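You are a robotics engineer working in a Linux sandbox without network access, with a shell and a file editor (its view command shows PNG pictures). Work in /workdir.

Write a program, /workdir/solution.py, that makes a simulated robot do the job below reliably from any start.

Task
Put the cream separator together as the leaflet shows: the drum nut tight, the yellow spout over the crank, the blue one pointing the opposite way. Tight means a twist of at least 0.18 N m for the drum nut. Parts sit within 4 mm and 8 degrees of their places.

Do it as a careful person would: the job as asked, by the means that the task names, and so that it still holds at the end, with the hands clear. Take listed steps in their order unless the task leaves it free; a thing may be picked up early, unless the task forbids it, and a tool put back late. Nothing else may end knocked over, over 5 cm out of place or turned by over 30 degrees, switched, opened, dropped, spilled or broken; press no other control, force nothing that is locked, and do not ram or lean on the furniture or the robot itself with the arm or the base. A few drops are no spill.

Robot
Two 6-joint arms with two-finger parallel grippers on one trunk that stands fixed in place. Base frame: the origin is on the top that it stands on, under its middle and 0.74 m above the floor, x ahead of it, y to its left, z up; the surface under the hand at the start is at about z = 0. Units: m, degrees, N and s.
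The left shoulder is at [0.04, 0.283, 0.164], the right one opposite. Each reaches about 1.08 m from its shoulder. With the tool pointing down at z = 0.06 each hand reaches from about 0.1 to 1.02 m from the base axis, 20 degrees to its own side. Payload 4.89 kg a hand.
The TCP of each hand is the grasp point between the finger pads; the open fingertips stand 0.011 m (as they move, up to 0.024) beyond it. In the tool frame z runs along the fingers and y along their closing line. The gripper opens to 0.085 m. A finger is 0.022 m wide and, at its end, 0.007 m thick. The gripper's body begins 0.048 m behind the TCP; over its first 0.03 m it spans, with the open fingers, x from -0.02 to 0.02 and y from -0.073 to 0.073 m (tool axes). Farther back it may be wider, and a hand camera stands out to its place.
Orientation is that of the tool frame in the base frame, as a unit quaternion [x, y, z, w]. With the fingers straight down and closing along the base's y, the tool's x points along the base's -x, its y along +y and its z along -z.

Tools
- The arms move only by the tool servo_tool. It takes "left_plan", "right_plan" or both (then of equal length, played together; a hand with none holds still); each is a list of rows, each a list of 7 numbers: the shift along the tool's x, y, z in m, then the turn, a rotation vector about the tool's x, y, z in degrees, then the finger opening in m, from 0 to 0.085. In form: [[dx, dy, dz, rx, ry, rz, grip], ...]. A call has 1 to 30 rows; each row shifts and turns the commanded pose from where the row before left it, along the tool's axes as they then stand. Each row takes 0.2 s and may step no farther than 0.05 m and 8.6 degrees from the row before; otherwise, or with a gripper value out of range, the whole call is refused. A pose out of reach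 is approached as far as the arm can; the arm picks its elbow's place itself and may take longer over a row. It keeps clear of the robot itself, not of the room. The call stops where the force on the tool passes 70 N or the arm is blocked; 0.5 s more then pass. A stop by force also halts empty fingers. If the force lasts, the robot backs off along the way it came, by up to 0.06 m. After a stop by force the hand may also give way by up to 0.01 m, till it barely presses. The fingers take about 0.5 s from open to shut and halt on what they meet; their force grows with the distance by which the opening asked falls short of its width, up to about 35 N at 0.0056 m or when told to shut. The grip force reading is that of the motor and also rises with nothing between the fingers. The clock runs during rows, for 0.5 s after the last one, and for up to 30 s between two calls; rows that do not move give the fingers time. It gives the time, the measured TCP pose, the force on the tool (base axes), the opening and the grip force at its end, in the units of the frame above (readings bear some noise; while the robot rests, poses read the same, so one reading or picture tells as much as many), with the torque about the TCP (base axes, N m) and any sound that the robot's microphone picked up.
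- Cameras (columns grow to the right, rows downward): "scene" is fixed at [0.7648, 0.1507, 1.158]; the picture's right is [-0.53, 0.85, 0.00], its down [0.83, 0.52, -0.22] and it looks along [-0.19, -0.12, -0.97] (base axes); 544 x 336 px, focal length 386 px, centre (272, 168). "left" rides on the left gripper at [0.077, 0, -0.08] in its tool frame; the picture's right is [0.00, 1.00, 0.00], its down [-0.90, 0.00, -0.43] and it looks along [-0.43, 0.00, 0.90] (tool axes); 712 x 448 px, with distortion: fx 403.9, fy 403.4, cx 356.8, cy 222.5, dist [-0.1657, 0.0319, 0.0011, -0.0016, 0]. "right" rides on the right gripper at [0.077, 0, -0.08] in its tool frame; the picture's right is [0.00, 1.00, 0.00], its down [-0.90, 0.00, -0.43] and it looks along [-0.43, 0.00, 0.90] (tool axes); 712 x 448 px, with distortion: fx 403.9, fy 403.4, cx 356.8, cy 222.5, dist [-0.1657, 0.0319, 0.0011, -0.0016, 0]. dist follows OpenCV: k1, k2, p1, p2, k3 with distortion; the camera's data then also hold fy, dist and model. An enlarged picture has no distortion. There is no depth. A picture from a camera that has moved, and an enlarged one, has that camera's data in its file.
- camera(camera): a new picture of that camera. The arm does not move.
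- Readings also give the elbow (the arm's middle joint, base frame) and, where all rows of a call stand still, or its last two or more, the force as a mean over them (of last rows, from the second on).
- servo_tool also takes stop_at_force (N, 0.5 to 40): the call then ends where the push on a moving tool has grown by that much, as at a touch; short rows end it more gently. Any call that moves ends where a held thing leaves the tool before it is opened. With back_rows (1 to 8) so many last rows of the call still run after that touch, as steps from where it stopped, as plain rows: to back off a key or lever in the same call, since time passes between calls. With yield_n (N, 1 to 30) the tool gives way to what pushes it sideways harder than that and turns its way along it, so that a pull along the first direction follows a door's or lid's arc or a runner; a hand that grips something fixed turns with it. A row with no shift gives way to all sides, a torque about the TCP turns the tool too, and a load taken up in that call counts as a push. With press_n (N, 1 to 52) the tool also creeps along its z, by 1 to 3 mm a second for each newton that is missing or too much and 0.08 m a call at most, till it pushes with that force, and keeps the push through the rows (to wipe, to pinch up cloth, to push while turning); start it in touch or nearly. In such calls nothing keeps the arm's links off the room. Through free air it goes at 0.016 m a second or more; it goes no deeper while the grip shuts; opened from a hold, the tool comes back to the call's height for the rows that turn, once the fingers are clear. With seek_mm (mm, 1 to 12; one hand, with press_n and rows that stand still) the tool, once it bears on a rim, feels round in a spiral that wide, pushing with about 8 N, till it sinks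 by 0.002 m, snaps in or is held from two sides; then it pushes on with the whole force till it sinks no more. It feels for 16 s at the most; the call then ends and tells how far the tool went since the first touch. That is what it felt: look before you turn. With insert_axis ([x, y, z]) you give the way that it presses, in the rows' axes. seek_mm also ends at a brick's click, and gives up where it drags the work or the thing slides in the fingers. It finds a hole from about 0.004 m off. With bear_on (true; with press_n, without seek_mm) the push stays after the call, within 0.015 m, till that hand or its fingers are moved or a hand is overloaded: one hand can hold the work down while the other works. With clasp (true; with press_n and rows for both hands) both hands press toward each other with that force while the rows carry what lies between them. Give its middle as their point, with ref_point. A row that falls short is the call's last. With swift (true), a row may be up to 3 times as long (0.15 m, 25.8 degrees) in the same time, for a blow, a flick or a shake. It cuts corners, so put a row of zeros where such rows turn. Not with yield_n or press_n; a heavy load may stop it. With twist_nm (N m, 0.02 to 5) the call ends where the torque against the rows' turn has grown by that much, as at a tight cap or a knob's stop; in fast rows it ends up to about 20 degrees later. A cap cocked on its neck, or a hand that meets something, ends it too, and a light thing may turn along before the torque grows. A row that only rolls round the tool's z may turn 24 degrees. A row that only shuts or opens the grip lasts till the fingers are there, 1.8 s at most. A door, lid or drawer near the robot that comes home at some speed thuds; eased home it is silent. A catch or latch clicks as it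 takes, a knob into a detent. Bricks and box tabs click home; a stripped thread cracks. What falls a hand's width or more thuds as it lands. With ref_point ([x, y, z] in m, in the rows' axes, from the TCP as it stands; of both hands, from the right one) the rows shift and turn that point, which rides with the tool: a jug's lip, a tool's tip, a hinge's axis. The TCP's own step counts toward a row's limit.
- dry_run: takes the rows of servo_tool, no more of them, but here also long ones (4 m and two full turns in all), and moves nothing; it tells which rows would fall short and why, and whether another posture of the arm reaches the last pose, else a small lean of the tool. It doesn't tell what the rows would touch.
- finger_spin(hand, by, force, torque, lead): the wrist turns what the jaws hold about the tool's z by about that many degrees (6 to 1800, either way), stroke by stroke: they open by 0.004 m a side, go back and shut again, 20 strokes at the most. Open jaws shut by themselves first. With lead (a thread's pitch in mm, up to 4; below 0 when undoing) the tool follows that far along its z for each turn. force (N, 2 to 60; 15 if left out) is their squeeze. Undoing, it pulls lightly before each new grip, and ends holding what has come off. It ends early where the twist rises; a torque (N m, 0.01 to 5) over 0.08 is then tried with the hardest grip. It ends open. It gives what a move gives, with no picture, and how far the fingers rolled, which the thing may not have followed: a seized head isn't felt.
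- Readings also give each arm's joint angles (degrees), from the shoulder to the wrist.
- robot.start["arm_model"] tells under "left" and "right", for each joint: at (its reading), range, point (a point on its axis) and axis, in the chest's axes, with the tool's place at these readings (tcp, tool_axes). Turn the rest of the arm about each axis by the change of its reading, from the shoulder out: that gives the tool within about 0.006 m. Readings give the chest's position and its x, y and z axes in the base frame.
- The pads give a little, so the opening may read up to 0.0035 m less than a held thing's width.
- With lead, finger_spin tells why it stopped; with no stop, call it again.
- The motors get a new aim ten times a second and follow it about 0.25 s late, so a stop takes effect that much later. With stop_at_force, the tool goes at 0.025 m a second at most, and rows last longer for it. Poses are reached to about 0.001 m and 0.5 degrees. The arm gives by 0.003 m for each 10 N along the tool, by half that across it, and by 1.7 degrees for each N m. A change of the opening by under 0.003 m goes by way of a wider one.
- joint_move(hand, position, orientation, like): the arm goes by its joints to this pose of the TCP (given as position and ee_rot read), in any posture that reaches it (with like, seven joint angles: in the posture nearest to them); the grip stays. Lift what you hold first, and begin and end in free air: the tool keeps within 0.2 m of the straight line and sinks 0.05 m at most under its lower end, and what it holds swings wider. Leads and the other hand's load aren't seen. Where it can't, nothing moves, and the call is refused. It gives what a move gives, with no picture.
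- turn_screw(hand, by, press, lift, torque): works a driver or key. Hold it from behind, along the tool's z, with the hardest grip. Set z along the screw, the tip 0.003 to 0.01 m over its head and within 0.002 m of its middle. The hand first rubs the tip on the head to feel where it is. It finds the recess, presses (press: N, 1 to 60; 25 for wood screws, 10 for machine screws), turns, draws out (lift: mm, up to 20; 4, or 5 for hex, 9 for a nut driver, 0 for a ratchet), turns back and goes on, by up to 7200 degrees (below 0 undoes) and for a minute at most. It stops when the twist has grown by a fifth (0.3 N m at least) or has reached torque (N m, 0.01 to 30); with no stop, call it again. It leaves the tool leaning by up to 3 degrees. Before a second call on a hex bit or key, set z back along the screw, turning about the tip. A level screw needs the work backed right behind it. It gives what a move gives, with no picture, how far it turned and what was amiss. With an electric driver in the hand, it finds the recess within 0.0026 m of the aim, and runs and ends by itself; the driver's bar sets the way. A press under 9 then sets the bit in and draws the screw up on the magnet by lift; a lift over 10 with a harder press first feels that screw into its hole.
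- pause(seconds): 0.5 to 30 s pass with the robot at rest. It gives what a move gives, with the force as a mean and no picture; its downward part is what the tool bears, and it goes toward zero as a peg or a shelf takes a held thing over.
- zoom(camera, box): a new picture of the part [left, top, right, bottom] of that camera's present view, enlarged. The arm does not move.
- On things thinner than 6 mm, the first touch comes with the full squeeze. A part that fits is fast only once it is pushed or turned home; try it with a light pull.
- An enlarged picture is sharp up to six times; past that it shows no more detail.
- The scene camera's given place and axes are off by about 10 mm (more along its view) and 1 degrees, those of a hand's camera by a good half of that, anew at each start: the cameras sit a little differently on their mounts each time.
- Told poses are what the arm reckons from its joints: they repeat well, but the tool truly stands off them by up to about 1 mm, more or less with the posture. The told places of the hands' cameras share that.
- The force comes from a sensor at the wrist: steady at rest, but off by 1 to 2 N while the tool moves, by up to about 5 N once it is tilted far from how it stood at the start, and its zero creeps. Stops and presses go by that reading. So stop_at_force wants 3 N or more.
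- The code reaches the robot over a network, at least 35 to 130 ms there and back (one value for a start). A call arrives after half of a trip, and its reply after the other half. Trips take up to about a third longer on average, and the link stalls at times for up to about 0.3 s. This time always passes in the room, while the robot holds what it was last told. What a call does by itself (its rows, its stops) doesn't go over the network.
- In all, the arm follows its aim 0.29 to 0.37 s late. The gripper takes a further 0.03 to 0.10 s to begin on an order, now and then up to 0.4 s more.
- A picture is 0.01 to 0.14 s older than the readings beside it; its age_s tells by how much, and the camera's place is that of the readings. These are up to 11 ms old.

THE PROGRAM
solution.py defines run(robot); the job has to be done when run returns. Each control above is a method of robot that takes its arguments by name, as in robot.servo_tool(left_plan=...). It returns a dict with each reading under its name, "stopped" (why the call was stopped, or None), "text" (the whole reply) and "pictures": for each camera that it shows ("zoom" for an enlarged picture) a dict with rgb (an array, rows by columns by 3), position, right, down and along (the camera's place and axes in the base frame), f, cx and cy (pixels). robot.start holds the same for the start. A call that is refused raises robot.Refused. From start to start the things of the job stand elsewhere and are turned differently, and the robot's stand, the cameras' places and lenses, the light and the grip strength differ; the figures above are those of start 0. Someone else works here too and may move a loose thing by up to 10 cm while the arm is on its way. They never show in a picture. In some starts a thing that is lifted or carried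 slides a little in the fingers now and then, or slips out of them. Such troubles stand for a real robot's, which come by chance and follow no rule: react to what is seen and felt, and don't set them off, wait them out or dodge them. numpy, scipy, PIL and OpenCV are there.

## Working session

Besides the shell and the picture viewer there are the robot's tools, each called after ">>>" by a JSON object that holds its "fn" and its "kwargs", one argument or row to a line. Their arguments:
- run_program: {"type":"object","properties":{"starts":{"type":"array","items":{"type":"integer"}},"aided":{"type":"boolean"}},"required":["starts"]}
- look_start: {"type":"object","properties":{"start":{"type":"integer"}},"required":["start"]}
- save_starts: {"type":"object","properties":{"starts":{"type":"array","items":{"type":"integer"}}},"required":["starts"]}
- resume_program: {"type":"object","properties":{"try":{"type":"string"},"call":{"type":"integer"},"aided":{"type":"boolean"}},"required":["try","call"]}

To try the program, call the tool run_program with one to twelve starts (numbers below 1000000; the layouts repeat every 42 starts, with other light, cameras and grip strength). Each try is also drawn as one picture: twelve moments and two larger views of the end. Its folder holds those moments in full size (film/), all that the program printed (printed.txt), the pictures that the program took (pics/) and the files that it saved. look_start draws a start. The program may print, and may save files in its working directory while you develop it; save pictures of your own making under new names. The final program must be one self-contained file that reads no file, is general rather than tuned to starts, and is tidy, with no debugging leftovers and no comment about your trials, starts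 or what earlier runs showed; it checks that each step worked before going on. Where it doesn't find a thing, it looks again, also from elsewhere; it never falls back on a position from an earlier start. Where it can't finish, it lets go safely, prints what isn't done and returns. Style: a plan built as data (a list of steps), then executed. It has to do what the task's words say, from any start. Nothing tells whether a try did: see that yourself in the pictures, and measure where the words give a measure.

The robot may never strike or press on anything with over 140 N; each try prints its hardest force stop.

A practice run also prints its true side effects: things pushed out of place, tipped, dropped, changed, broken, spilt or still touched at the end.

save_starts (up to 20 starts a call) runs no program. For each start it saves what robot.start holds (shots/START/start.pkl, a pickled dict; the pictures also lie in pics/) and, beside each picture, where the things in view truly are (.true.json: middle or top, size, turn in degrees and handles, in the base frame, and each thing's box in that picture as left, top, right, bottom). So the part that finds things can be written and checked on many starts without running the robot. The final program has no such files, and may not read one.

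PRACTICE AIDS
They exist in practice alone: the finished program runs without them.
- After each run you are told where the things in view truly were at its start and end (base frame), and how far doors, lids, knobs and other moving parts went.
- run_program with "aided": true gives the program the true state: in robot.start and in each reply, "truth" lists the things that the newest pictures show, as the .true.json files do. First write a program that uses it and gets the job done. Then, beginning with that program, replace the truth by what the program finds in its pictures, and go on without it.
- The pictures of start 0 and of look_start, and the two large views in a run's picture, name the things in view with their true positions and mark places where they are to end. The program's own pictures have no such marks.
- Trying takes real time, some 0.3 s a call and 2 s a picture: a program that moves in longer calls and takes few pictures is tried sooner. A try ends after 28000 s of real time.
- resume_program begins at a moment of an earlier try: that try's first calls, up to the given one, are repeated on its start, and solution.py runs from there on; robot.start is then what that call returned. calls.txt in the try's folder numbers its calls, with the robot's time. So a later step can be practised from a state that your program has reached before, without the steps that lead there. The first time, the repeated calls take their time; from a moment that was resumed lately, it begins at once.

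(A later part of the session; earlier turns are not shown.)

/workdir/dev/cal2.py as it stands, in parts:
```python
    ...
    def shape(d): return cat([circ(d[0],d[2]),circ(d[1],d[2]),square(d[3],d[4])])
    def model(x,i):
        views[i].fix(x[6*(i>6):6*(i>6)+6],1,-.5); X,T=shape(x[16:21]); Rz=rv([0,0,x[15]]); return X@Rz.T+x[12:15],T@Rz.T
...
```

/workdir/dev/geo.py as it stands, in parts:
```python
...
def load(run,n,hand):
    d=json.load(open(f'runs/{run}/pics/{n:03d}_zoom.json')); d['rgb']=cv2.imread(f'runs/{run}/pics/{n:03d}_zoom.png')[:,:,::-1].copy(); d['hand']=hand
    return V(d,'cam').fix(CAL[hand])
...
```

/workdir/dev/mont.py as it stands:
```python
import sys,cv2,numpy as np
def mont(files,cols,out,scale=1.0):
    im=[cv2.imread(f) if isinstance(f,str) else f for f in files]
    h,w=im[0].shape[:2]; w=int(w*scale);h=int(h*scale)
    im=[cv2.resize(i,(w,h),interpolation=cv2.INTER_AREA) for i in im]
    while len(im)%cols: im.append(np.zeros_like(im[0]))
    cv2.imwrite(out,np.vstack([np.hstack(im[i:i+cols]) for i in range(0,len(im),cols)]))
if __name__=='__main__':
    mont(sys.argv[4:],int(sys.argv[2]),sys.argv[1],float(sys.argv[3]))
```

View /workdir/pics/a.png

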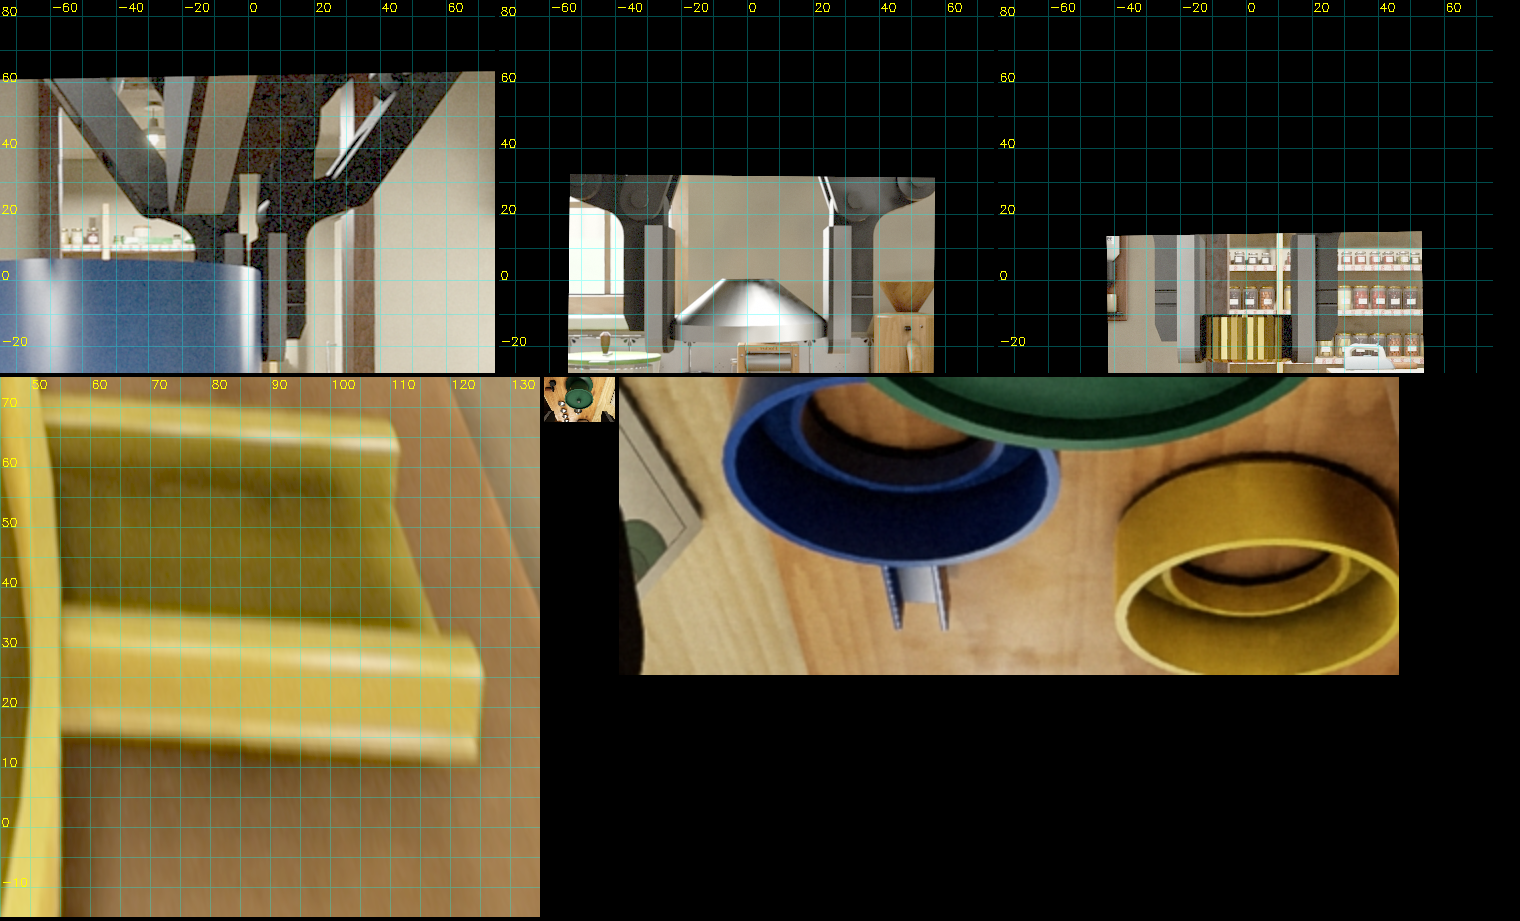

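```bash
cd /workdir
mkdir -p dev/src; cat > dev/src/0_head.py <<'EOF'
"""Puts the cream separator together in the order of its leaflet.

Parts are found by fitting their outlines to pictures from the hand cameras, whose mounts are
first calibrated on the stand. Moves are checked against a model of the room before they run.
Part drawings are in millimetres; everything else is in metres, degrees and newtons.
"""
from dataclasses import dataclass, field
from itertools import product

import cv2
import numpy as np
from scipy.spatial.transform import Rotation

MM = 0.001
X, Y, Z = np.eye(3)
HANDS = ("left", "right")


class Setback(Exception):
    """An attempt did not work; the message says what was seen or felt."""


# ---------------------------------------------------------------- frames

def unit(v):
    return v / np.maximum(np.linalg.norm(v, axis=-1, keepdims=True), 1e-12)


def frame(rotation=np.eye(3), position=(0, 0, 0)):
    pose = np.eye(4)
    pose[:3, :3], pose[:3, 3] = rotation, position
    return pose


def shift(vector):
    return frame(position=vector)


def turn(axis, degrees):
    return frame(cv2.Rodrigues(np.asarray(axis, float) * np.radians(degrees))[0])


def turn_about(point, axis, degrees):
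    return shift(point) @ turn(axis, degrees) @ shift(-np.asarray(point))


def inverse(pose):
    return frame(pose[:3, :3].T, -pose[:3, :3].T @ pose[:3, 3])


def carry(pose, points):
    return np.asarray(points) @ pose[:3, :3].T + pose[:3, 3]


def rotation_vector(rotation):
    return Rotation.from_matrix(rotation[:3, :3]).as_rotvec(degrees=True)


def angle_between(a, b):
    return float(np.degrees(np.arccos(np.clip(unit(a) @ unit(b), -1, 1))))


def tilt_of(pose):
    return angle_between(pose[:3, 2], Z)


def heading(azimuth, elevation=0.0):
    a, e = np.radians([azimuth, elevation])
    return np.array([np.cos(a) * np.cos(e), np.sin(a) * np.cos(e), np.sin(e)])


def upright_turn(axis):
    """The smallest turn that brings an axis to the vertical."""
    return turn(unit(np.cross(axis, Z)), angle_between(axis, Z))


def between(a, b, share):
    pose = a @ turn(rotation_vector(inverse(a) @ b), share)
    pose[:3, 3] = a[:3, 3] + share * (b[:3, 3] - a[:3, 3])
    return pose


DOWN = turn(Y, 180)


EOF
cat > dev/src/1_parts.py <<'EOF'
# ---------------------------------------------------------------- shapes

def box(xs, ys, zs, pose=np.eye(4)):
    """A box from its extents in mm, as (pose of its middle, half sizes)."""
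    extents = np.array([xs, ys, zs], float) * MM
    return pose @ shift(extents.mean(1)), np.abs(extents[:, 1] - extents[:, 0]) / 2


def box_skin(block, spacing):
    pose, half = block
    axes = [np.linspace(-h, h, int(2 * h / spacing) + 2) for h in half]
    points = np.stack(np.meshgrid(*axes), -1).reshape(-1, 3)
    return carry(pose, points[np.isclose(np.abs(points), half).any(1)])


def loop(corners, weight=1.0):
    return [(a, b, weight) for a, b in zip(corners, corners[1:] + corners[:1])]


def square(half, z, weight=1.0):
    return loop([(half, half, z), (-half, half, z), (-half, -half, z), (half, -half, z)], weight)


class Shape:
    """A turned profile plus boxes, with the rims and straight edges that show in pictures."""
    CELL = 0.25 * MM

    def __init__(self, profile=(), rims=(), boxes=(), lines=(), axis=(0, 0), spacing=2.5 * MM):
        self.profile = np.array(profile, float).reshape(-1, 2) * MM
        self.axis = np.array([*axis, 0.0]) * MM
        self.boxes = list(boxes)
        edges = [self._rim(r * MM, z * MM, w, spacing) for r, z, w in rims]
        edges += [self._line(np.array(a) * MM, np.array(b) * MM, w, spacing) for a, b, w in lines]
        self.edges = np.vstack(edges) if edges else np.zeros((0, 7))
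        skin = [box_skin(b, max(4 * MM, b[1].max() / 8)) for b in self.boxes]
        for a, b in zip(self.profile, self.profile[1:]):
            for r, z in np.linspace(a, b, int(np.linalg.norm(b - a) / (12 * MM)) + 2)[1:]:
                skin.append(self._rim(r, z, 1, 9 * MM)[:, :3])
        self.skin = np.vstack(skin)
        self.middle = (self.skin.min(0) + self.skin.max(0)) / 2
        self.radius = np.linalg.norm(self.skin - self.middle, axis=1).max()
        if len(self.profile):
            self._tabulate_profile()

    def _rim(self, r, z, weight, spacing):
        a = np.linspace(0, 2 * np.pi, int(np.clip(2 * np.pi * r / spacing, 24, 100)), endpoint=False)
        c, s, one = np.cos(a), np.sin(a), np.ones_like(a)
        points = np.stack([r * c, r * s, z * one], 1) + self.axis
        return np.column_stack([points, -s, c, 0 * one, weight * one])

    @staticmethod
    def _line(a, b, weight, spacing):
        count = int(np.clip(np.linalg.norm(b - a) / spacing, 4, 40))
        points = a + np.outer((np.arange(count) + 1) / (count + 1), b - a)
        return np.column_stack([points, np.tile([*unit(b - a), weight], (count, 1))])

    def _tabulate_profile(self):
        self.corner = np.array([0.0, self.profile[:, 1].min() - 30 * MM])
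        columns, rows = ((self.profile.max(0) + 30 * MM - self.corner) / self.CELL).astype(int)
        inside = np.zeros((rows, columns), np.uint8)
        cv2.fillPoly(inside, [np.round((self.profile - self.corner) / self.CELL).astype(np.int32)], 1)
        self.table = self.CELL * (cv2.distanceTransform(1 - inside, cv2.DIST_L2, 0)
                                  - np.maximum(cv2.distanceTransform(inside, cv2.DIST_L2, 0) - 1, 0))

    def distance(self, points):
        """Signed distance of points, given in the shape's own frame."""
        least = np.full(len(points), np.inf)
        if len(self.profile):
            local = points - self.axis
            cell = (np.stack([np.hypot(local[:, 0], local[:, 1]), local[:, 2]], 1) - self.corner) / self.CELL
            held = np.clip(cell, 0, np.array(self.table.shape[::-1]) - 1)
            column, row = np.round(held).astype(int).T
            least = self.table[row, column] + np.hypot(*(cell - held).T) * self.CELL
        for pose, half in self.boxes:
            over = np.abs(carry(inverse(pose), points)) - half
            least = np.minimum(least, np.linalg.norm(np.maximum(over, 0), axis=1) + np.minimum(over.max(1), 0))
        return least

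    def hides(self, points, eye):
        """Which points have some of this shape between them and the eye."""
        length = np.linalg.norm(eye - points, axis=1)
        rays = (eye - points) / length[:, None]
        hidden = np.zeros(len(points), bool)
        nearest = ((self.middle - points) * rays).sum(1)
        chord = self.radius ** 2 - ((self.middle - points) ** 2).sum(1) + nearest ** 2
        near = np.flatnonzero(chord > 0)
        if not len(near):
            return hidden
        points, rays, length = points[near], rays[near], length[near]
        for pose, half in self.boxes:
            start, way = carry(inverse(pose), points), rays @ pose[:3, :3] + 1e-12
            ends = np.stack([(side * (half - 0.25 * MM) - start) / way for side in (-1, 1)])
            hidden[near] |= np.maximum(ends.min(0).max(1), 0.8 * MM) < np.minimum(ends.max(0).min(1), length)
        if len(self.profile):
            first = np.maximum(nearest[near] - np.sqrt(chord[near]), 1.0 * MM)
            steps = first[:, None] + np.arange(0, 2 * self.radius, 2 * MM)
            local = (points - self.axis)[:, None] + steps[..., None] * rays[:, None]
            cells = [(np.hypot(local[..., 0], local[..., 1]) / self.CELL).astype(np.float32),
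                     ((local[..., 2] - self.corner[1]) / self.CELL).astype(np.float32)]
            depth = cv2.remap(self.table, *cells, cv2.INTER_NEAREST, borderValue=1.0)
            hidden[near] |= ((depth < -0.3 * MM) & (steps < length[:, None])).any(1)
        return hidden

    def outline(self, eye):
        """Edge samples (point, tangent, weight) that are not hidden by the shape itself."""
        edges = [self.edges]
        local = eye - self.axis
        away, bearing = max(np.hypot(*local[:2]), 1e-6), np.arctan2(local[1], local[0])
        for (r0, z0), (r1, z1) in zip(self.profile, self.profile[1:]):
            if z1 - z0 > 4 * MM and abs(cosine := (r0 + (r1 - r0) * (local[2] - z0) / (z1 - z0)) / away) < 1:
                for a in (bearing - np.arccos(cosine), bearing + np.arccos(cosine)):
                    ends = [self.axis + [r * np.cos(a), r * np.sin(a), z] for r, z in ((r0, z0), (r1, z1))]
                    seen = np.sin(np.radians(angle_between(ends[1] - ends[0], eye - ends[0])))
                    edges.append(self._line(*ends, 0.6 * seen, 2.5 * MM))
        edges = np.vstack(edges)
        return edges[~self.hides(edges[:, :3], eye)]


def spout_shape():
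    slope = turn_about([0.055, 0, 0.016], Y, 4)
    lines = [(carry(slope, np.array([60, side * y, z]) * MM) / MM, carry(slope, np.array([124, side * y, z]) * MM) / MM, w)
             for side in (-1, 1) for y, z, w in ((11, 30.5, 1.0), (8, 30.5, 0.5), (11, 16.5, 0.7))]
    return Shape([(34, 6), (45, 6), (45, 0), (49, 0), (51, 2), (51, 5), (56, 5), (56, 38), (52, 38), (52, 10.5),
                  (37.3, 10.5), (37.3, 18), (34, 18)],
                 [(56, 38, 1), (52, 38, 1), (37.3, 18, 0.7), (34, 18, 0.7), (56, 5, 0.5), (34, 6, 0.3)],
                 [box((54, 125), (-11, 11), (16, 19), slope), box((54, 125), (-11, -8), (16, 31), slope),
                  box((54, 125), (8, 11), (16, 31), slope)], lines)


def crank_shape():
    corners = [(9.5, 9.5), (-9.5, 9.5), (-9.5, -9.5), (9.5, -9.5)]
    lines = square(9.5, 0) + [((x, y, 0), (x, y, 18), 1) for x, y in corners]
    lines += loop([(46.6, 9, 23.6), (-9, 9, 23.6), (-9, -9, 23.6), (46.6, -9, 23.6)])
    lines += [((10, y, 18.3), (46, y, 18.3), 0.7) for y in (-9, 9)] + [((46.6, -9, 18.3), (46.6, 9, 18.3), 0.7)]
    return Shape([(0, 24), (5.5, 24), (9, 35), (9, 54), (5.5, 62), (0, 62)], [(5.5, 62, 0.5)],
                 [box((-9.5, 9.5), (-9.5, 9.5), (0, 18)), box((-9.3, 47), (-9.3, 9.3), (18, 24))], lines, axis=(38, 0))


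def stand_shape():
    end = [(69.5, 5, 63.2), (69.5, -5, 63.2), (69.5, -5, 53.2), (69.5, 5, 53.2)]
    lines = square(4.65, 113.5) + square(6, 112, 0.5) + loop(end, 0.7) + [((54, y, z), (x, y, z), 1) for x, y, z in end]
    return Shape([(0, 0), (68, 0), (68, 8.5), (42, 16), (42, 84), (56, 94), (56, 106.2), (52, 106.2), (52, 101), (0, 101)],
                 [(55.9, 106.2, 1), (51.85, 106.2, 1), (56, 94, 0.4), (68, 8.5, 0.3)],
                 [box((-6, 6), (-6, 6), (101, 112.3)), box((40, 53), (-12, 12), (46, 70)),
                  box((53, 70), (-5, 5), (53.2, 63.2))], lines)


def drum_base_shape():
    upright = [((x, y, 0), (x, y, 16), 1) for x, y in product((-13, 13), repeat=2)]
    return Shape([(0, 16), (29, 16), (29, 23.8), (28.3, 24.5), (7, 24.5), (7, 66), (6, 67), (6, 80), (5, 81), (0, 81)],
                 [(28.6, 24.3, 1), (29, 16.3, 0.5), (5, 81, 1), (7, 66, 0.4), (7, 24.5, 0.4)],
                 [box((-13, 13), (-13, 13), (0, 16))], square(13, 0) + square(7.5, 0, 0.7) + upright)


SHAPES = {
    "stand": stand_shape(),
    "drum base": drum_base_shape(),
    "disc": Shape([(22, 0), (24, 0), (24, 5), (7.75, 18), (7.75, 13)], [(24, 5, 1), (7.75, 18, 1), (24, 0, 0.5)]),
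    "hood": Shape([(26, 0), (29, 0), (29, 22.5), (13, 38), (13, 44), (7.75, 44), (7.75, 37), (26, 21)],
                  [(29, 22.5, 0.8), (13, 44, 1), (7.75, 44, 1.5), (29, 0, 0.4), (13, 38, 0.4)]),
    "nut": Shape([(6.2, 0), (12.8, 0), (13.8, 1), (13.8, 13), (12.8, 14), (6.2, 14)],
                 [(6.2, 14, 1), (13.7, 13, 1), (13.7, 1, 1), (6.2, 0, 1)], spacing=1.5 * MM),
    "spout": spout_shape(),
    "chamber": Shape([(0, 21), (45, 21), (45, 0), (49, 0), (51, 2), (51, 5), (56, 5), (56, 56), (52, 56), (52, 25.5),
                      (23.4, 25.5), (23.4, 39.5), (21.6, 39.5), (20.2, 38.3), (20.2, 25.5), (0, 25.5)],
                     [(56, 56, 1), (52, 56, 1), (23.4, 39.5, 1), (20.2, 38.3, 0.6), (3.75, 25.5, 1), (56, 5, 0.4)]),
    "float": Shape([(0, 0), (17, 0), (19, 2), (19, 10), (17, 12), (7, 12), (7, 27), (6, 28), (0, 28)],
                   [(18.9, 10, 1), (18.9, 2, 1), (17, 12, 0.4), (7, 27, 0.6), (6, 28, 0.4)], spacing=2 * MM),
    "bowl": Shape([(0, 3), (45, 3), (45, 0), (49, 0), (51, 2), (51, 5), (56, 5), (69.5, 36), (69.5, 60), (70, 62),
                   (68.3, 64), (66, 62), (66, 39), (53, 9), (0, 7)],
                  [(70.2, 62, 1), (66.3, 62, 1), (4.75, 7, 1), (69.5, 36, 0.3)]),
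    "crank": crank_shape(),
}
BOARD_TOP = 14 * MM
BOARD = Shape(boxes=[box((-165, 165), (-410, 410), (0, 14))], spacing=15 * MM,
              lines=loop([(165, 410, 13), (-165, 410, 13), (-165, -410, 13), (165, -410, 13)]))


EOF
cat > dev/src/3_arm.py <<'EOF'
# ---------------------------------------------------------------- the arm

class Kinematics:
    """Closed-form kinematics of one arm with its elbow up; the right arm is the left one's mirror image."""

    def __init__(self, hand, model, chest):
        self.mirror = np.diag([1.0, 1.0 if hand == "left" else -1.0, 1.0, 1.0])
        points = carry(self.mirror, np.array(model["point"]) + chest)
        tcp = carry(self.mirror, np.array(model["tcp"]) + chest)
        across = heading(90 - model["at"][0])
        in_plane = lambda v: np.linalg.norm(v - across * (v @ across))
        self.base = points[0]
        self.upper, self.fore = in_plane(points[3] - points[1]), in_plane(points[4] - points[3])
        self.shoulder_side, self.elbow_side, self.wrist_side = ((points[[1, 3, 5]] - self.base) @ across)
        roll_axis = carry(self.mirror, model["axis"][5])
        self.wrist = (tcp - points[5]) @ roll_axis
        self.tool = np.linalg.norm(tcp - points[5] - self.wrist * roll_axis)
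        self.limits = np.delete(np.array(model["range"]), 2, 0)

    def forward(self, q):
        """The tool's pose and the line of the arm's links, from the shoulder to the wrist."""
        ahead, across = heading(-q[0]), heading(90 - q[0])
        lean = lambda degrees: heading(-q[0], 90 - degrees)
        elbow = self.base + self.upper * lean(q[1])
        bend = elbow + self.fore * lean(q[1] + q[2])
        roll_axis = lean(q[1] + q[2] - q[3] + 90)
        wrist = bend + self.wrist_side * across + self.wrist * roll_axis
        tool = frame(np.stack([roll_axis, across, np.cross(roll_axis, across)], 1), wrist)
        tool = tool @ turn(X, q[4] - 90) @ turn(Z, q[5]) @ DOWN @ shift(self.tool * Z)
        links = [self.base + self.shoulder_side * across, elbow + self.shoulder_side * across,
                 elbow + self.elbow_side * across, bend + self.elbow_side * across,
                 bend + self.wrist_side * across, wrist]
        return self.mirror @ tool @ self.mirror, carry(self.mirror, links)

    def solve(self, pose, near=None):
        """Joint angles for a pose, well away from limits and singular postures; None if there are none."""
        pose = self.mirror @ pose @ self.mirror
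        pointing = pose[:3, 2]
        wrist = pose[:3, 3] - self.tool * pointing - self.base
        spread = np.hypot(*wrist[:2])
        if spread < 1.5 * abs(self.wrist_side):
            return None
        pan = np.degrees(np.arctan2(wrist[1], wrist[0]) - np.arcsin(self.wrist_side / spread))
        ahead, across = heading(pan), heading(pan + 90)
        roll = np.degrees(np.arccos(np.clip(-pointing @ across, -1, 1)))
        roll_axis = unit(np.cross(pointing, across))
        bend = wrist - self.wrist * roll_axis
        reach = np.hypot(bend @ ahead, bend[2])
        cosine = (reach ** 2 - self.upper ** 2 - self.fore ** 2) / (2 * self.upper * self.fore)
        if not (abs(cosine) < 0.975 and 14 < roll < 166):
            return None
        elbow = np.arccos(cosine)
        lift = np.arctan2(bend @ ahead, bend[2]) - np.arctan2(self.fore * np.sin(elbow), self.upper + self.fore * cosine)
        pitch = np.degrees(lift + elbow + np.arctan2(roll_axis[2], roll_axis @ ahead))
        spin = np.degrees(np.arctan2(pose[:3, 0] @ np.cross(pointing, roll_axis), -pose[:3, 0] @ roll_axis))
        lowest = self.limits[3, 0]
        q = np.array([-pan, np.degrees(lift), np.degrees(elbow), (pitch - lowest) % 360 + lowest, roll, spin])
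        if (q < self.limits[:, 0] + 4).any() or (q > self.limits[:, 1] - 4).any():
            return None
        return None if near is not None and np.abs(q - near).max() > 35 else q


def fingertip(gap):
    """How far the fingertips stand beyond the TCP; they swing forward on their links as they close."""
    return np.sqrt(0.0571 ** 2 - (gap / 2 - 0.0055) ** 2) - 0.0327


def gripper_boxes(gap):
    inner, tip = gap / 2 / MM, fingertip(gap) / MM
    boxes = [box((-20, 20), (-73, 73), (-80, -48))]
    for side in (-1, 1):
        across = lambda near, far: (side * near, side * far)
        boxes += [box((-11, 11), across(inner, inner + 7.2), (tip - 38, tip)),
                  box((-7.5, 7.5), across(inner + 7, inner + 13.5), (tip - 40, tip - 6.5)),
                  box((-19, 19), across(inner, inner + 33), (tip - 54, tip - 39)),
                  box((-19.5, 19.5), across(max(inner - 12, 0), min(inner + 52, 75)), (-50, tip - 52))]
    return boxes


EOF
cat > dev/rec.py <<'EOF'


# ================= dev recorder (not part of the final program)
import pickle as _pickle, time as _time
class Recorder:
    def __init__(s, robot):
        s._r = robot; s.start = robot.start; s.Refused = robot.Refused; s.log = [('start', {}, s._slim(robot.start))]; s.t0 = _time.time(); s.inside = 0.
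    def _slim(s, r):
        r = dict(r); r['pictures'] = {k: {**{a: b for a, b in v.items() if a != 'rgb'}, 'png': cv2.imencode('.jpg', v['rgb'], [1, 97, cv2.IMWRITE_JPEG_SAMPLING_FACTOR, cv2.IMWRITE_JPEG_SAMPLING_FACTOR_444])[1]} for k, v in r.get('pictures', {}).items()}
        return r
    def __getattr__(s, name):
        def call(**kw):
            t = _time.time(); r = getattr(s._r, name)(**kw); s.inside += _time.time() - t
            s.log.append((name, kw, s._slim(r))); return r
        return call
    def save(s):
        _pickle.dump(s.log, open('log.pkl', 'wb')); print('REAL %.0f s, in calls %.0f s' % (_time.time() - s.t0, s.inside))
_run = run
def run(robot):
    rec = Recorder(robot)
    try: _run(rec)
    finally: rec.save()
EOF
cat > dev/t_kin.py <<'EOF'
import sys,pickle,glob,json; sys.path.append('dev')
exec(''.join(open(f'dev/src/{n}.py').read() for n in ('0_head','1_parts','3_arm')))
for i in (0,5,8):
    s=pickle.load(open(f'shots/{i}/start.pkl','rb'))
    for h in HANDS:
        K=Kinematics(h,s['arm_model'][h],np.array(s['chest position']))
        q=np.delete(s[h+'_joint angles'],2); T,L=K.forward(q)
        P=frame(Rotation.from_quat(s[h+'_ee_rot']).as_matrix(),s[h+'_position'])
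        print(h,(T[:3,3]-P[:3,3]).round(4),rotation_vector(inverse(T)@P).round(2),(K.solve(P)-q).round(2),np.round([K.upper,K.fore,K.wrist,K.tool,K.wrist_side,K.shoulder_side,K.elbow_side],4))
rng=np.random.default_rng(0); bad=0
for k in range(300):
    q=rng.uniform([-60,-30,30,-50,20,-160],[60,60,150,260,160,160]); r=K.solve(K.forward(q)[0])
    if r is not None and np.abs(r-q).max()>.01: bad+=1
print(bad)
EOF
python3 dev/t_kin.py
```

```text
left [0.     0.0004 0.0002] [0.   0.   0.01] [0.05 0.02 0.01 0.03 0.   0.03] [ 0.425   0.392   0.1     0.2421 -0.134  -0.138  -0.007 ]
right [-1.976e-01 -2.970e-02  1.000e-04] [ 0.01 -0.02  0.1 ] [-2.000e-02  2.910e+01 -3.648e+01 -7.380e+00  2.000e-02  8.000e-02] [ 0.4251  0.392  -0.1     0.2421 -0.1341 -0.138  -0.007 ]
left [ 0.0004  0.0001 -0.0006] [ 0.  -0.1 -0. ] [ 0.02 -0.1  -0.01 -0.    0.    0.02] [ 0.425   0.392   0.1     0.2421 -0.134  -0.138  -0.007 ]
right [-0.193  -0.0509  0.0004] [ 0.03 -0.02 -0.  ] [ 4.000e-02  2.989e+01 -4.088e+01 -1.098e+01  3.000e-02  4.000e-02] [ 0.425   0.392  -0.0999  0.242  -0.134  -0.138  -0.007 ]
left [-0.0001  0.0001  0.0005] [ 0.  0. -0.] [0.01 0.01 0.07 0.08 0.   0.01] [ 0.425   0.3919  0.1     0.2421 -0.134  -0.138  -0.007 ]
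right [-1.898e-01 -6.240e-02  1.000e-04] [ 0.   -0.11 -0.  ] [  0.06  28.87 -34.54  -5.56   0.04   0.06] [ 0.425   0.3921 -0.1     0.242  -0.1339 -0.138  -0.007 ]
0
```

```bash
cd /workdir; python3 - <<'EOF'
s=open('dev/src/3_arm.py').read()
s=s.replace("""        self.wrist = (tcp - points[5]) @ roll_axis
        self.tool = np.linalg.norm(tcp - points[5] - self.wrist * roll_axis)
""","""        self.wrist = abs((tcp - points[5]) @ roll_axis)
        self.tool = np.linalg.norm(np.cross(tcp - points[5], roll_axis))
""").replace('''        ahead, across = heading(-q[0]), heading(90 - q[0])
        lean =''','''        across = heading(90 - q[0])
        lean =''')
open('dev/src/3_arm.py','w').write(s)
EOF
python3 dev/t_kin.py | tail -3
cat > dev/e4.py <<'EOF'
CAMERA_MOUNT = frame(np.stack([Y, np.cross(heading(180, 64.5), Y), heading(180, 64.5)], 1), (0.0769, 0, -0.0803))
def tool_for(eye, target, azimuth, aside=0.):
    along = unit(np.array(target) - eye)
    d = unit(heading(azimuth) - along * (heading(azimuth) @ along))
    return frame(np.stack([np.cross(d, along), d, along], 1), eye) @ turn(Y, aside) @ inverse(CAMERA_MOUNT)
def run(robot):
    last = dict(robot.start)
    K = {h: Kinematics(h, robot.start['arm_model'][h], np.array(robot.start['chest position'])) for h in HANDS}
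    def pose(h): return frame(Rotation.from_quat(last[h + '_ee_rot']).as_matrix(), last[h + '_position'])
    def path(h, T):
        A = pose(h); qa, qb = K[h].solve(A), K[h].solve(T)
        n = int(max(np.linalg.norm(A[:3, 3] - T[:3, 3]) / .045, np.abs(qa - qb).max() / 7, np.linalg.norm(rotation_vector(inverse(A) @ T)) / 7)) + 1
        def P(t):
            p = between(A, T, t); p[:3, :3] = K[h].forward(qa + t * (qb - qa))[0][:3, :3]; return p
        while True:
            ps = [P(t) for t in np.linspace(0, 1, n + 1)]
            rows = [[*map(float, (inverse(a) @ b)[:3, 3]), *map(float, rotation_vector(inverse(a) @ b)), .085] for a, b in zip(ps, ps[1:])]
            if max(np.linalg.norm(r[3:6]) for r in rows) < 8.5: return rows
            n += 1
    still = [0, 0, 0, 0, 0, 0, .085]
    def go(**goal):
        rows = {h: path(h, T) for h, T in goal.items()}; n = max(map(len, rows.values())) + 2
        rows = {h: r + [still] * (n - len(r)) for h, r in rows.items()}
        for i in range(0, n, 30):
            last.update(robot.servo_tool(**{h + '_plan': r[i:i + 30] for h, r in rows.items()}))
        print([(np.round((pose(h) - T)[:3, 3] * 1000, 1).tolist(), np.round(rotation_vector(inverse(T) @ pose(h)), 2).tolist()) for h, T in goal.items()], last['stopped'])
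    for x in (.40, .60):
        go(left=shift([x, .25, .39]) @ DOWN, right=shift([x, -.25, .39]) @ DOWN)
        for h in HANDS:
            for b in ([0, 0, 400, 252], [312, 0, 712, 252]): robot.zoom(camera=h, box=b)
    st = [t for t in robot.start['truth'] if t['name'] == 'separator stand'][0]
    S = np.array([*st['centre'][:2], .12])
    park = {'left': shift([.5, .48, .39]) @ DOWN, 'right': shift([.5, -.48, .39]) @ DOWN}
    go(**park)
    for h, sg in (('left', 1), ('right', -1)):
        for az, el, dist in ((-90 * sg, 52, .24), (0, 65, .23), (85 * sg, 70, .23)):
            go(**{h: tool_for(S + dist * heading(az + 180, el), S, az)})
            w = int(404 * .075 / dist); robot.zoom(camera=h, box=[int(356 - w * 1.59), 215 - w, int(356 + w * 1.59), 215 + w])
        go(**{h: park[h]})
    if st['centre'][1] > 0.03:
        go(left=shift([.55, .15, .39]) @ DOWN)
        go(right=tool_for(np.array([.5, -.2, .42]), [.5, .15, .48], -90) if 0 else shift([.5, -.15, .40]) @ turn(Z, 90) @ turn(Y, -70) @ DOWN)
        robot.zoom(camera='right', box=[0, 0, 712, 448])
        go(left=shift([.55, .15, .39]) @ turn(Z, 90) @ DOWN)
        robot.zoom(camera='right', box=[0, 0, 712, 448])
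EOF
cat dev/src/{0_head,1_parts,3_arm}.py dev/e4.py dev/rec.py > solution.py; python3 -c "import solution"
```

```text
left [-0.0001  0.0001  0.0005] [ 0.  0. -0.] [0.01 0.01 0.07 0.08 0.   0.01] [ 0.425   0.3919  0.1     0.2421 -0.134  -0.138  -0.007 ]
right [ 0.0003 -0.0003  0.0001] [ 0.   -0.11 -0.  ] [ 0.06 -0.07  0.11  0.15  0.04  0.06] [ 0.425   0.3921  0.1     0.242  -0.1339 -0.138  -0.007 ]
1
```

>>> {"fn": "run_program", "kwargs": {
  "starts": [3,4,9,13],
  "aided": true
}}

```text
start 3: the program ran to its end; ended at 51 s after 30 calls; force stops 0; side effects: none; picture: runs/007_start3/film.png
truly, at the start (base frame, m): separator stand middle [0.537, 0.052, 0.071], turned 89.0 degrees; drum base middle [0.555, 0.182, 0.055], turned 102.0 degrees; cone disc middle [0.653, 0.184, 0.028], turned 89.0 degrees; cone disc middle [0.654, 0.264, 0.028], turned 89.0 degrees; cone disc middle [0.655, 0.344, 0.028], turned 89.0 degrees; cone disc middle [0.656, 0.424, 0.028], turned 89.0 degrees; drum hood middle [0.737, 0.336, 0.036], turned -68.0 degrees; skim milk spout middle [0.475, -0.154, 0.033], turned -91.0 degrees; cream spout middle [0.574, -0.251, 0.033], turned 89.0 degrees; float chamber middle [0.717, -0.1, 0.042], turned -14.0 degrees; milk float middle [0.732, -0.355, 0.028], turned 66.0 degrees; separator milk bowl middle [0.481, 0.475, 0.043], turned 119.0 degrees; separator crank middle [0.683, 0.048, 0.023], turned 89.0 degrees; drum nut middle [0.763, 0.008, 0.007], turned -22.0 degrees; cream separator leaflet middle [0.244, 0.084, 0.133], turned 102.0 degrees; separator board middle [0.577, 0.05, 0.019], turned 89.0 degrees
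truly, at the end (base frame, m): separator stand middle [0.537, 0.052, 0.071], turned 89.0 degrees; drum base middle [0.555, 0.182, 0.055], turned 102.0 degrees; cone disc middle [0.653, 0.184, 0.028], turned 89.0 degrees; cone disc middle [0.654, 0.264, 0.028], turned 89.0 degrees; cone disc middle [0.655, 0.344, 0.028], turned 89.0 degrees; cone disc middle [0.656, 0.424, 0.028], turned 89.0 degrees; drum hood middle [0.737, 0.336, 0.036], turned -68.0 degrees; skim milk spout middle [0.475, -0.154, 0.033], turned -91.0 degrees; cream spout middle [0.574, -0.251, 0.033], turned 89.0 degrees; float chamber middle [0.717, -0.1, 0.042], turned -14.0 degrees; milk float middle [0.732, -0.355, 0.028], turned 66.0 degrees; separator milk bowl middle [0.481, 0.475, 0.043], turned 119.0 degrees; separator crank middle [0.683, 0.048, 0.023], turned 89.0 degrees; drum nut middle [0.763, 0.008, 0.007], turned -22.0 degrees; separator board middle [0.577, 0.05, 0.019], turned 89.0 degrees; cream separator leaflet middle [0.257, 0.093, 0.133], turned 98.0 degrees
[([0.1, -0.2, -0.2], [0.0, 0.0, 0.0]), ([0.0, 0.1, 0.1], [-0.0, 0.0, -0.23])] None
[([-0.3, -0.4, 0.1], [0.0, 0.0, 0.0]), ([0.0, -0.4, 0.5], [0.11, 0.0, 0.34])] None
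[([0.4, 0.5, -0.1], [0.0, 0.0, 0.0]), ([0.3, -0.5, -1.0], [-0.23, -0.11, -0.23])] None
[([-0.5, 0.1, 0.0], [-0.0, 0.16, 0.0])] None
[([0.5, -0.6, 0.0], [0.23, -0.16, 0.23])] None
[([-0.3, 0.7, 0.4], [-0.08, 0.02, -0.05])] None
[([-1.5, -0.9, 0.5], [-0.23, 0.11, -0.23])] None
[([1.4, 0.1, -0.1], [0.04, -0.0, 0.32])] None
[([-0.9, -0.4, -0.4], [-0.11, -0.16, -0.23])] None
[([0.5, 0.3, 0.2], [0.35, -0.21, -0.26])] None
[([-3.4, -0.4, -1.1], [-0.23, -0.23, 0.11])] None
[([-0.9, -0.7, 0.7], [0.34, 0.0, 0.34])] None
[([0.1, 0.1, -0.2], [0.17, 0.04, 0.38])] None
[([-0.2, 0.4, 0.1], [0.08, -0.08, -0.32])] None
REAL 93 s, in calls 93 s

start 4: the program ran to its end; ended at 41 s after 25 calls; force stops 0; side effects: none; picture: runs/007_start4/film.png
truly, at the start (base frame, m): separator stand middle [0.482, 0.016, 0.071], turned -23.0 degrees; drum base middle [0.72, 0.073, 0.055], turned -175.0 degrees; cone disc middle [0.641, 0.133, 0.028], turned 90.0 degrees; cone disc middle [0.642, 0.213, 0.028], turned 90.0 degrees; cone disc middle [0.643, 0.293, 0.028], turned 90.0 degrees; cone disc middle [0.643, 0.373, 0.028], turned 90.0 degrees; drum hood middle [0.536, 0.174, 0.036], turned -86.0 degrees; skim milk spout middle [0.463, -0.205, 0.033], turned -90.0 degrees; cream spout middle [0.562, -0.301, 0.033], turned 90.0 degrees; float chamber middle [0.649, -0.162, 0.042], turned 90.0 degrees; milk float middle [0.683, -0.458, 0.014], turned -55.0 degrees; separator milk bowl middle [0.379, 0.346, 0.042], turned 85.0 degrees; separator crank middle [0.671, -0.003, 0.023], turned 90.0 degrees; drum nut middle [0.461, -0.353, 0.021], turned -162.0 degrees; separator board middle [0.565, -0.001, 0.019], turned 90.0 degrees; cream separator leaflet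 middle [0.255, -0.044, 0.133], turned 89.0 degrees
truly, at the end (base frame, m): separator stand middle [0.482, 0.016, 0.071], turned -23.0 degrees; drum base middle [0.72, 0.073, 0.055], turned -175.0 degrees; cone disc middle [0.641, 0.133, 0.028], turned 90.0 degrees; cone disc middle [0.642, 0.213, 0.028], turned 90.0 degrees; cone disc middle [0.643, 0.293, 0.028], turned 90.0 degrees; cone disc middle [0.643, 0.373, 0.028], turned 90.0 degrees; drum hood middle [0.536, 0.174, 0.036], turned -86.0 degrees; skim milk spout middle [0.463, -0.205, 0.033], turned -90.0 degrees; cream spout middle [0.562, -0.301, 0.033], turned 90.0 degrees; float chamber middle [0.649, -0.162, 0.042], turned 90.0 degrees; milk float middle [0.683, -0.458, 0.014], turned -55.0 degrees; separator milk bowl middle [0.379, 0.346, 0.042], turned 85.0 degrees; separator crank middle [0.671, -0.003, 0.023], turned 90.0 degrees; drum nut middle [0.461, -0.353, 0.021], turned -162.0 degrees
[([-0.4, -0.3, 0.2], [0.0, 0.0, 0.0]), ([-0.3, 0.4, 0.0], [0.0, 0.0, 0.0])] None
[([0.4, 0.3, 0.4], [0.0, 0.0, 0.0]), ([0.4, 0.1, -0.4], [0.0, 0.0, 0.0])] None
[([0.0, 0.2, -0.8], [0.0, 0.0, 0.0]), ([0.0, -0.1, 0.4], [0.0, 0.0, 0.0])] None
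[([0.0, -0.3, 0.3], [0.18, -0.0, 0.14])] None
[([-0.1, 0.6, 0.1], [-0.23, -0.16, 0.11])] None
[([0.6, -0.2, -0.4], [0.17, 0.09, -0.2])] None
[([-0.4, 0.3, -1.1], [0.23, 0.0, 0.11])] None
[([-0.4, 0.2, 0.3], [0.07, -0.09, -0.09])] None
[([-0.2, -0.1, 0.1], [0.11, 0.07, 0.0])] None
[([0.9, -0.5, -0.4], [-0.17, 0.09, 0.2])] None
[([0.8, 0.6, 0.9], [-0.11, 0.34, -0.11])] None
REAL 74 s, in calls 74 s

start 9: the program ran to its end; ended at 40 s after 25 calls; force stops 0; side effects: none; picture: runs/007_start9/film.png
truly, at the start (base frame, m): separator stand middle [0.53, -0.008, 0.071], turned 89.0 degrees; drum base middle [0.739, 0.259, 0.055], turned 150.0 degrees; cone disc middle [0.649, 0.122, 0.028], turned 89.0 degrees; cone disc middle [0.651, 0.202, 0.028], turned 89.0 degrees; cone disc middle [0.653, 0.282, 0.028], turned 89.0 degrees; cone disc middle [0.655, 0.362, 0.028], turned 89.0 degrees; drum hood middle [0.503, 0.151, 0.036], turned -155.0 degrees; skim milk spout middle [0.465, -0.213, 0.033], turned -91.0 degrees; cream spout middle [0.562, -0.311, 0.033], turned 89.0 degrees; float chamber middle [0.651, -0.173, 0.042], turned 89.0 degrees; milk float middle [0.743, -0.284, 0.021], turned 155.0 degrees; separator milk bowl middle [0.402, 0.364, 0.042], turned 105.0 degrees; separator crank middle [0.676, -0.014, 0.023], turned 89.0 degrees; drum nut middle [0.737, -0.343, 0.014], turned 109.0 degrees; cream separator leaflet middle [0.241, -0.091, 0.133], turned 87.0 degrees; separator board middle [0.57, -0.011, 0.019], turned 89.0 degrees
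truly, at the end (base frame, m): separator stand middle [0.53, -0.008, 0.071], turned 89.0 degrees; drum base middle [0.739, 0.259, 0.055], turned 150.0 degrees; cone disc middle [0.649, 0.122, 0.028], turned 89.0 degrees; cone disc middle [0.651, 0.202, 0.028], turned 89.0 degrees; cone disc middle [0.653, 0.282, 0.028], turned 89.0 degrees; cone disc middle [0.655, 0.362, 0.028], turned 89.0 degrees; drum hood middle [0.503, 0.151, 0.036], turned -155.0 degrees; skim milk spout middle [0.465, -0.213, 0.033], turned -91.0 degrees; cream spout middle [0.562, -0.311, 0.033], turned 89.0 degrees; float chamber middle [0.651, -0.173, 0.042], turned 89.0 degrees; milk float middle [0.743, -0.284, 0.021], turned 155.0 degrees; separator milk bowl middle [0.402, 0.364, 0.042], turned 105.0 degrees; separator crank middle [0.676, -0.014, 0.023], turned 89.0 degrees; drum nut middle [0.737, -0.343, 0.014], turned 109.0 degrees
[([0.1, 0.0, 0.0], [0.0, 0.0, 0.0]), ([0.3, -0.2, -0.8], [0.0, -0.11, 0.0])] None
[([-0.1, 0.6, -0.3], [0.0, 0.0, 0.0]), ([0.0, -0.1, -0.1], [0.0, -0.11, 0.0])] None
[([-0.1, -0.8, -0.1], [0.0, 0.0, 0.0]), ([0.1, 0.3, -0.1], [-0.11, 0.0, 0.0])] None
[([-0.1, -0.0, 0.2], [-0.02, -0.0, -0.16])] None
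[([-0.9, 0.3, 0.0], [0.11, -0.16, 0.12])] None
[([1.4, 0.1, -0.3], [-0.33, -0.05, 0.1])] None
[([-2.1, -0.6, 0.4], [0.0, 0.11, 0.0])] None
[([-1.1, 0.1, -0.7], [-0.39, 0.08, 0.21])] None
[([0.1, -0.4, 0.4], [-0.23, -0.16, -0.23])] None
[([-0.6, 0.2, -0.1], [-0.08, 0.01, 0.05])] None
[([0.4, 0.5, 2.0], [0.11, 0.23, -0.23])] None
REAL 74 s, in calls 73 s

start 13: the program ran to its end; ended at 43 s after 25 calls; force stops 0; side effects: none; picture: runs/007_start13/film.png
truly, at the start (base frame, m): separator stand middle [0.475, -0.094, 0.071], turned 6.0 degrees; drum base middle [0.728, 0.025, 0.055], turned 15.0 degrees; cone disc middle [0.644, 0.056, 0.028], turned 91.0 degrees; cone disc middle [0.642, 0.136, 0.028], turned 91.0 degrees; cone disc middle [0.64, 0.216, 0.028], turned 91.0 degrees; cone disc middle [0.638, 0.296, 0.028], turned 91.0 degrees; drum hood middle [0.539, 0.107, 0.036], turned -135.0 degrees; skim milk spout middle [0.478, -0.288, 0.033], turned -89.0 degrees; cream spout middle [0.573, -0.446, 0.033], turned -179.0 degrees; float chamber middle [0.661, -0.239, 0.042], turned 91.0 degrees; milk float middle [0.72, -0.5, 0.022], turned -100.0 degrees; separator milk bowl middle [0.495, 0.354, 0.041], turned -73.0 degrees; separator crank middle [0.678, -0.079, 0.023], turned 91.0 degrees; drum nut middle [0.709, -0.408, 0.021], turned 18.0 degrees; separator board middle [0.572, -0.081, 0.019], turned 91.0 degrees
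truly, at the end (base frame, m): separator stand middle [0.475, -0.094, 0.071], turned 6.0 degrees; drum base middle [0.728, 0.025, 0.055], turned 15.0 degrees; cone disc middle [0.644, 0.056, 0.028], turned 91.0 degrees; cone disc middle [0.642, 0.136, 0.028], turned 91.0 degrees; cone disc middle [0.64, 0.216, 0.028], turned 91.0 degrees; cone disc middle [0.638, 0.296, 0.028], turned 91.0 degrees; drum hood middle [0.539, 0.107, 0.036], turned -135.0 degrees; skim milk spout middle [0.478, -0.288, 0.033], turned -89.0 degrees; cream spout middle [0.573, -0.446, 0.033], turned -179.0 degrees; float chamber middle [0.661, -0.239, 0.042], turned 91.0 degrees; milk float middle [0.72, -0.5, 0.022], turned -100.0 degrees; separator milk bowl middle [0.495, 0.354, 0.041], turned -73.0 degrees; separator crank middle [0.678, -0.079, 0.023], turned 91.0 degrees; drum nut middle [0.709, -0.408, 0.021], turned 18.0 degrees
[([-0.4, -0.1, -0.4], [0.0, 0.0, 0.0]), ([-0.2, 0.4, 0.2], [0.0, 0.0, 0.0])] None
[([-0.3, 0.2, 0.1], [0.11, 0.0, -0.0]), ([-0.1, -0.8, -0.1], [0.0, 0.0, 0.0])] None
[([0.6, -0.8, 0.5], [0.11, 0.0, -0.0]), ([0.2, 0.9, -0.1], [0.0, 0.0, 0.0])] None
[([0.0, 0.6, -2.0], [-0.02, 0.16, -0.16])] None
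[([-0.1, 0.2, 0.2], [0.0, -0.16, -0.11])] None
[([0.6, -0.0, -0.4], [-0.1, -0.3, 0.11])] None
[([0.6, 0.7, -2.7], [0.46, 0.0, -0.0])] None
[([-0.4, -0.5, 0.1], [0.24, 0.08, -0.03])] None
[([0.1, 0.3, -0.2], [-0.23, 0.07, -0.0])] None
[([-0.2, -0.6, 0.1], [0.09, -0.14, 0.05])] None
[([0.7, 0.2, 0.0], [-0.11, 0.23, -0.11])] None
REAL 78 s, in calls 77 s
```

```bash
cd /workdir; ls runs; tail -n 14 runs/*start3/printed.txt
```

```text
002_start0
004_start0
005_start0
006_start0
007_start13
007_start3
007_start4
007_start9
[([-0.3, -0.4, 0.1], [0.0, 0.0, 0.0]), ([0.0, -0.4, 0.5], [0.11, 0.0, 0.34])] None
[([0.4, 0.5, -0.1], [0.0, 0.0, 0.0]), ([0.3, -0.5, -1.0], [-0.23, -0.11, -0.23])] None
[([-0.5, 0.1, 0.0], [-0.0, 0.16, 0.0])] None
[([0.5, -0.6, 0.0], [0.23, -0.16, 0.23])] None
[([-0.3, 0.7, 0.4], [-0.08, 0.02, -0.05])] None
[([-1.5, -0.9, 0.5], [-0.23, 0.11, -0.23])] None
[([1.4, 0.1, -0.1], [0.04, -0.0, 0.32])] None
[([-0.9, -0.4, -0.4], [-0.11, -0.16, -0.23])] None
[([0.5, 0.3, 0.2], [0.35, -0.21, -0.26])] None
[([-3.4, -0.4, -1.1], [-0.23, -0.23, 0.11])] None
[([-0.9, -0.7, 0.7], [0.34, 0.0, 0.34])] None
[([0.1, 0.1, -0.2], [0.17, 0.04, 0.38])] None
[([-0.2, 0.4, 0.1], [0.08, -0.08, -0.32])] None
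REAL 93 s, in calls 93 s
```

```bash
cd /workdir; f=(runs/007_start3/pics/*zoom.png); python3 dev/mont.py pics/a.png 4 0.55 ${f[@]}
```

```text
(no output)
```

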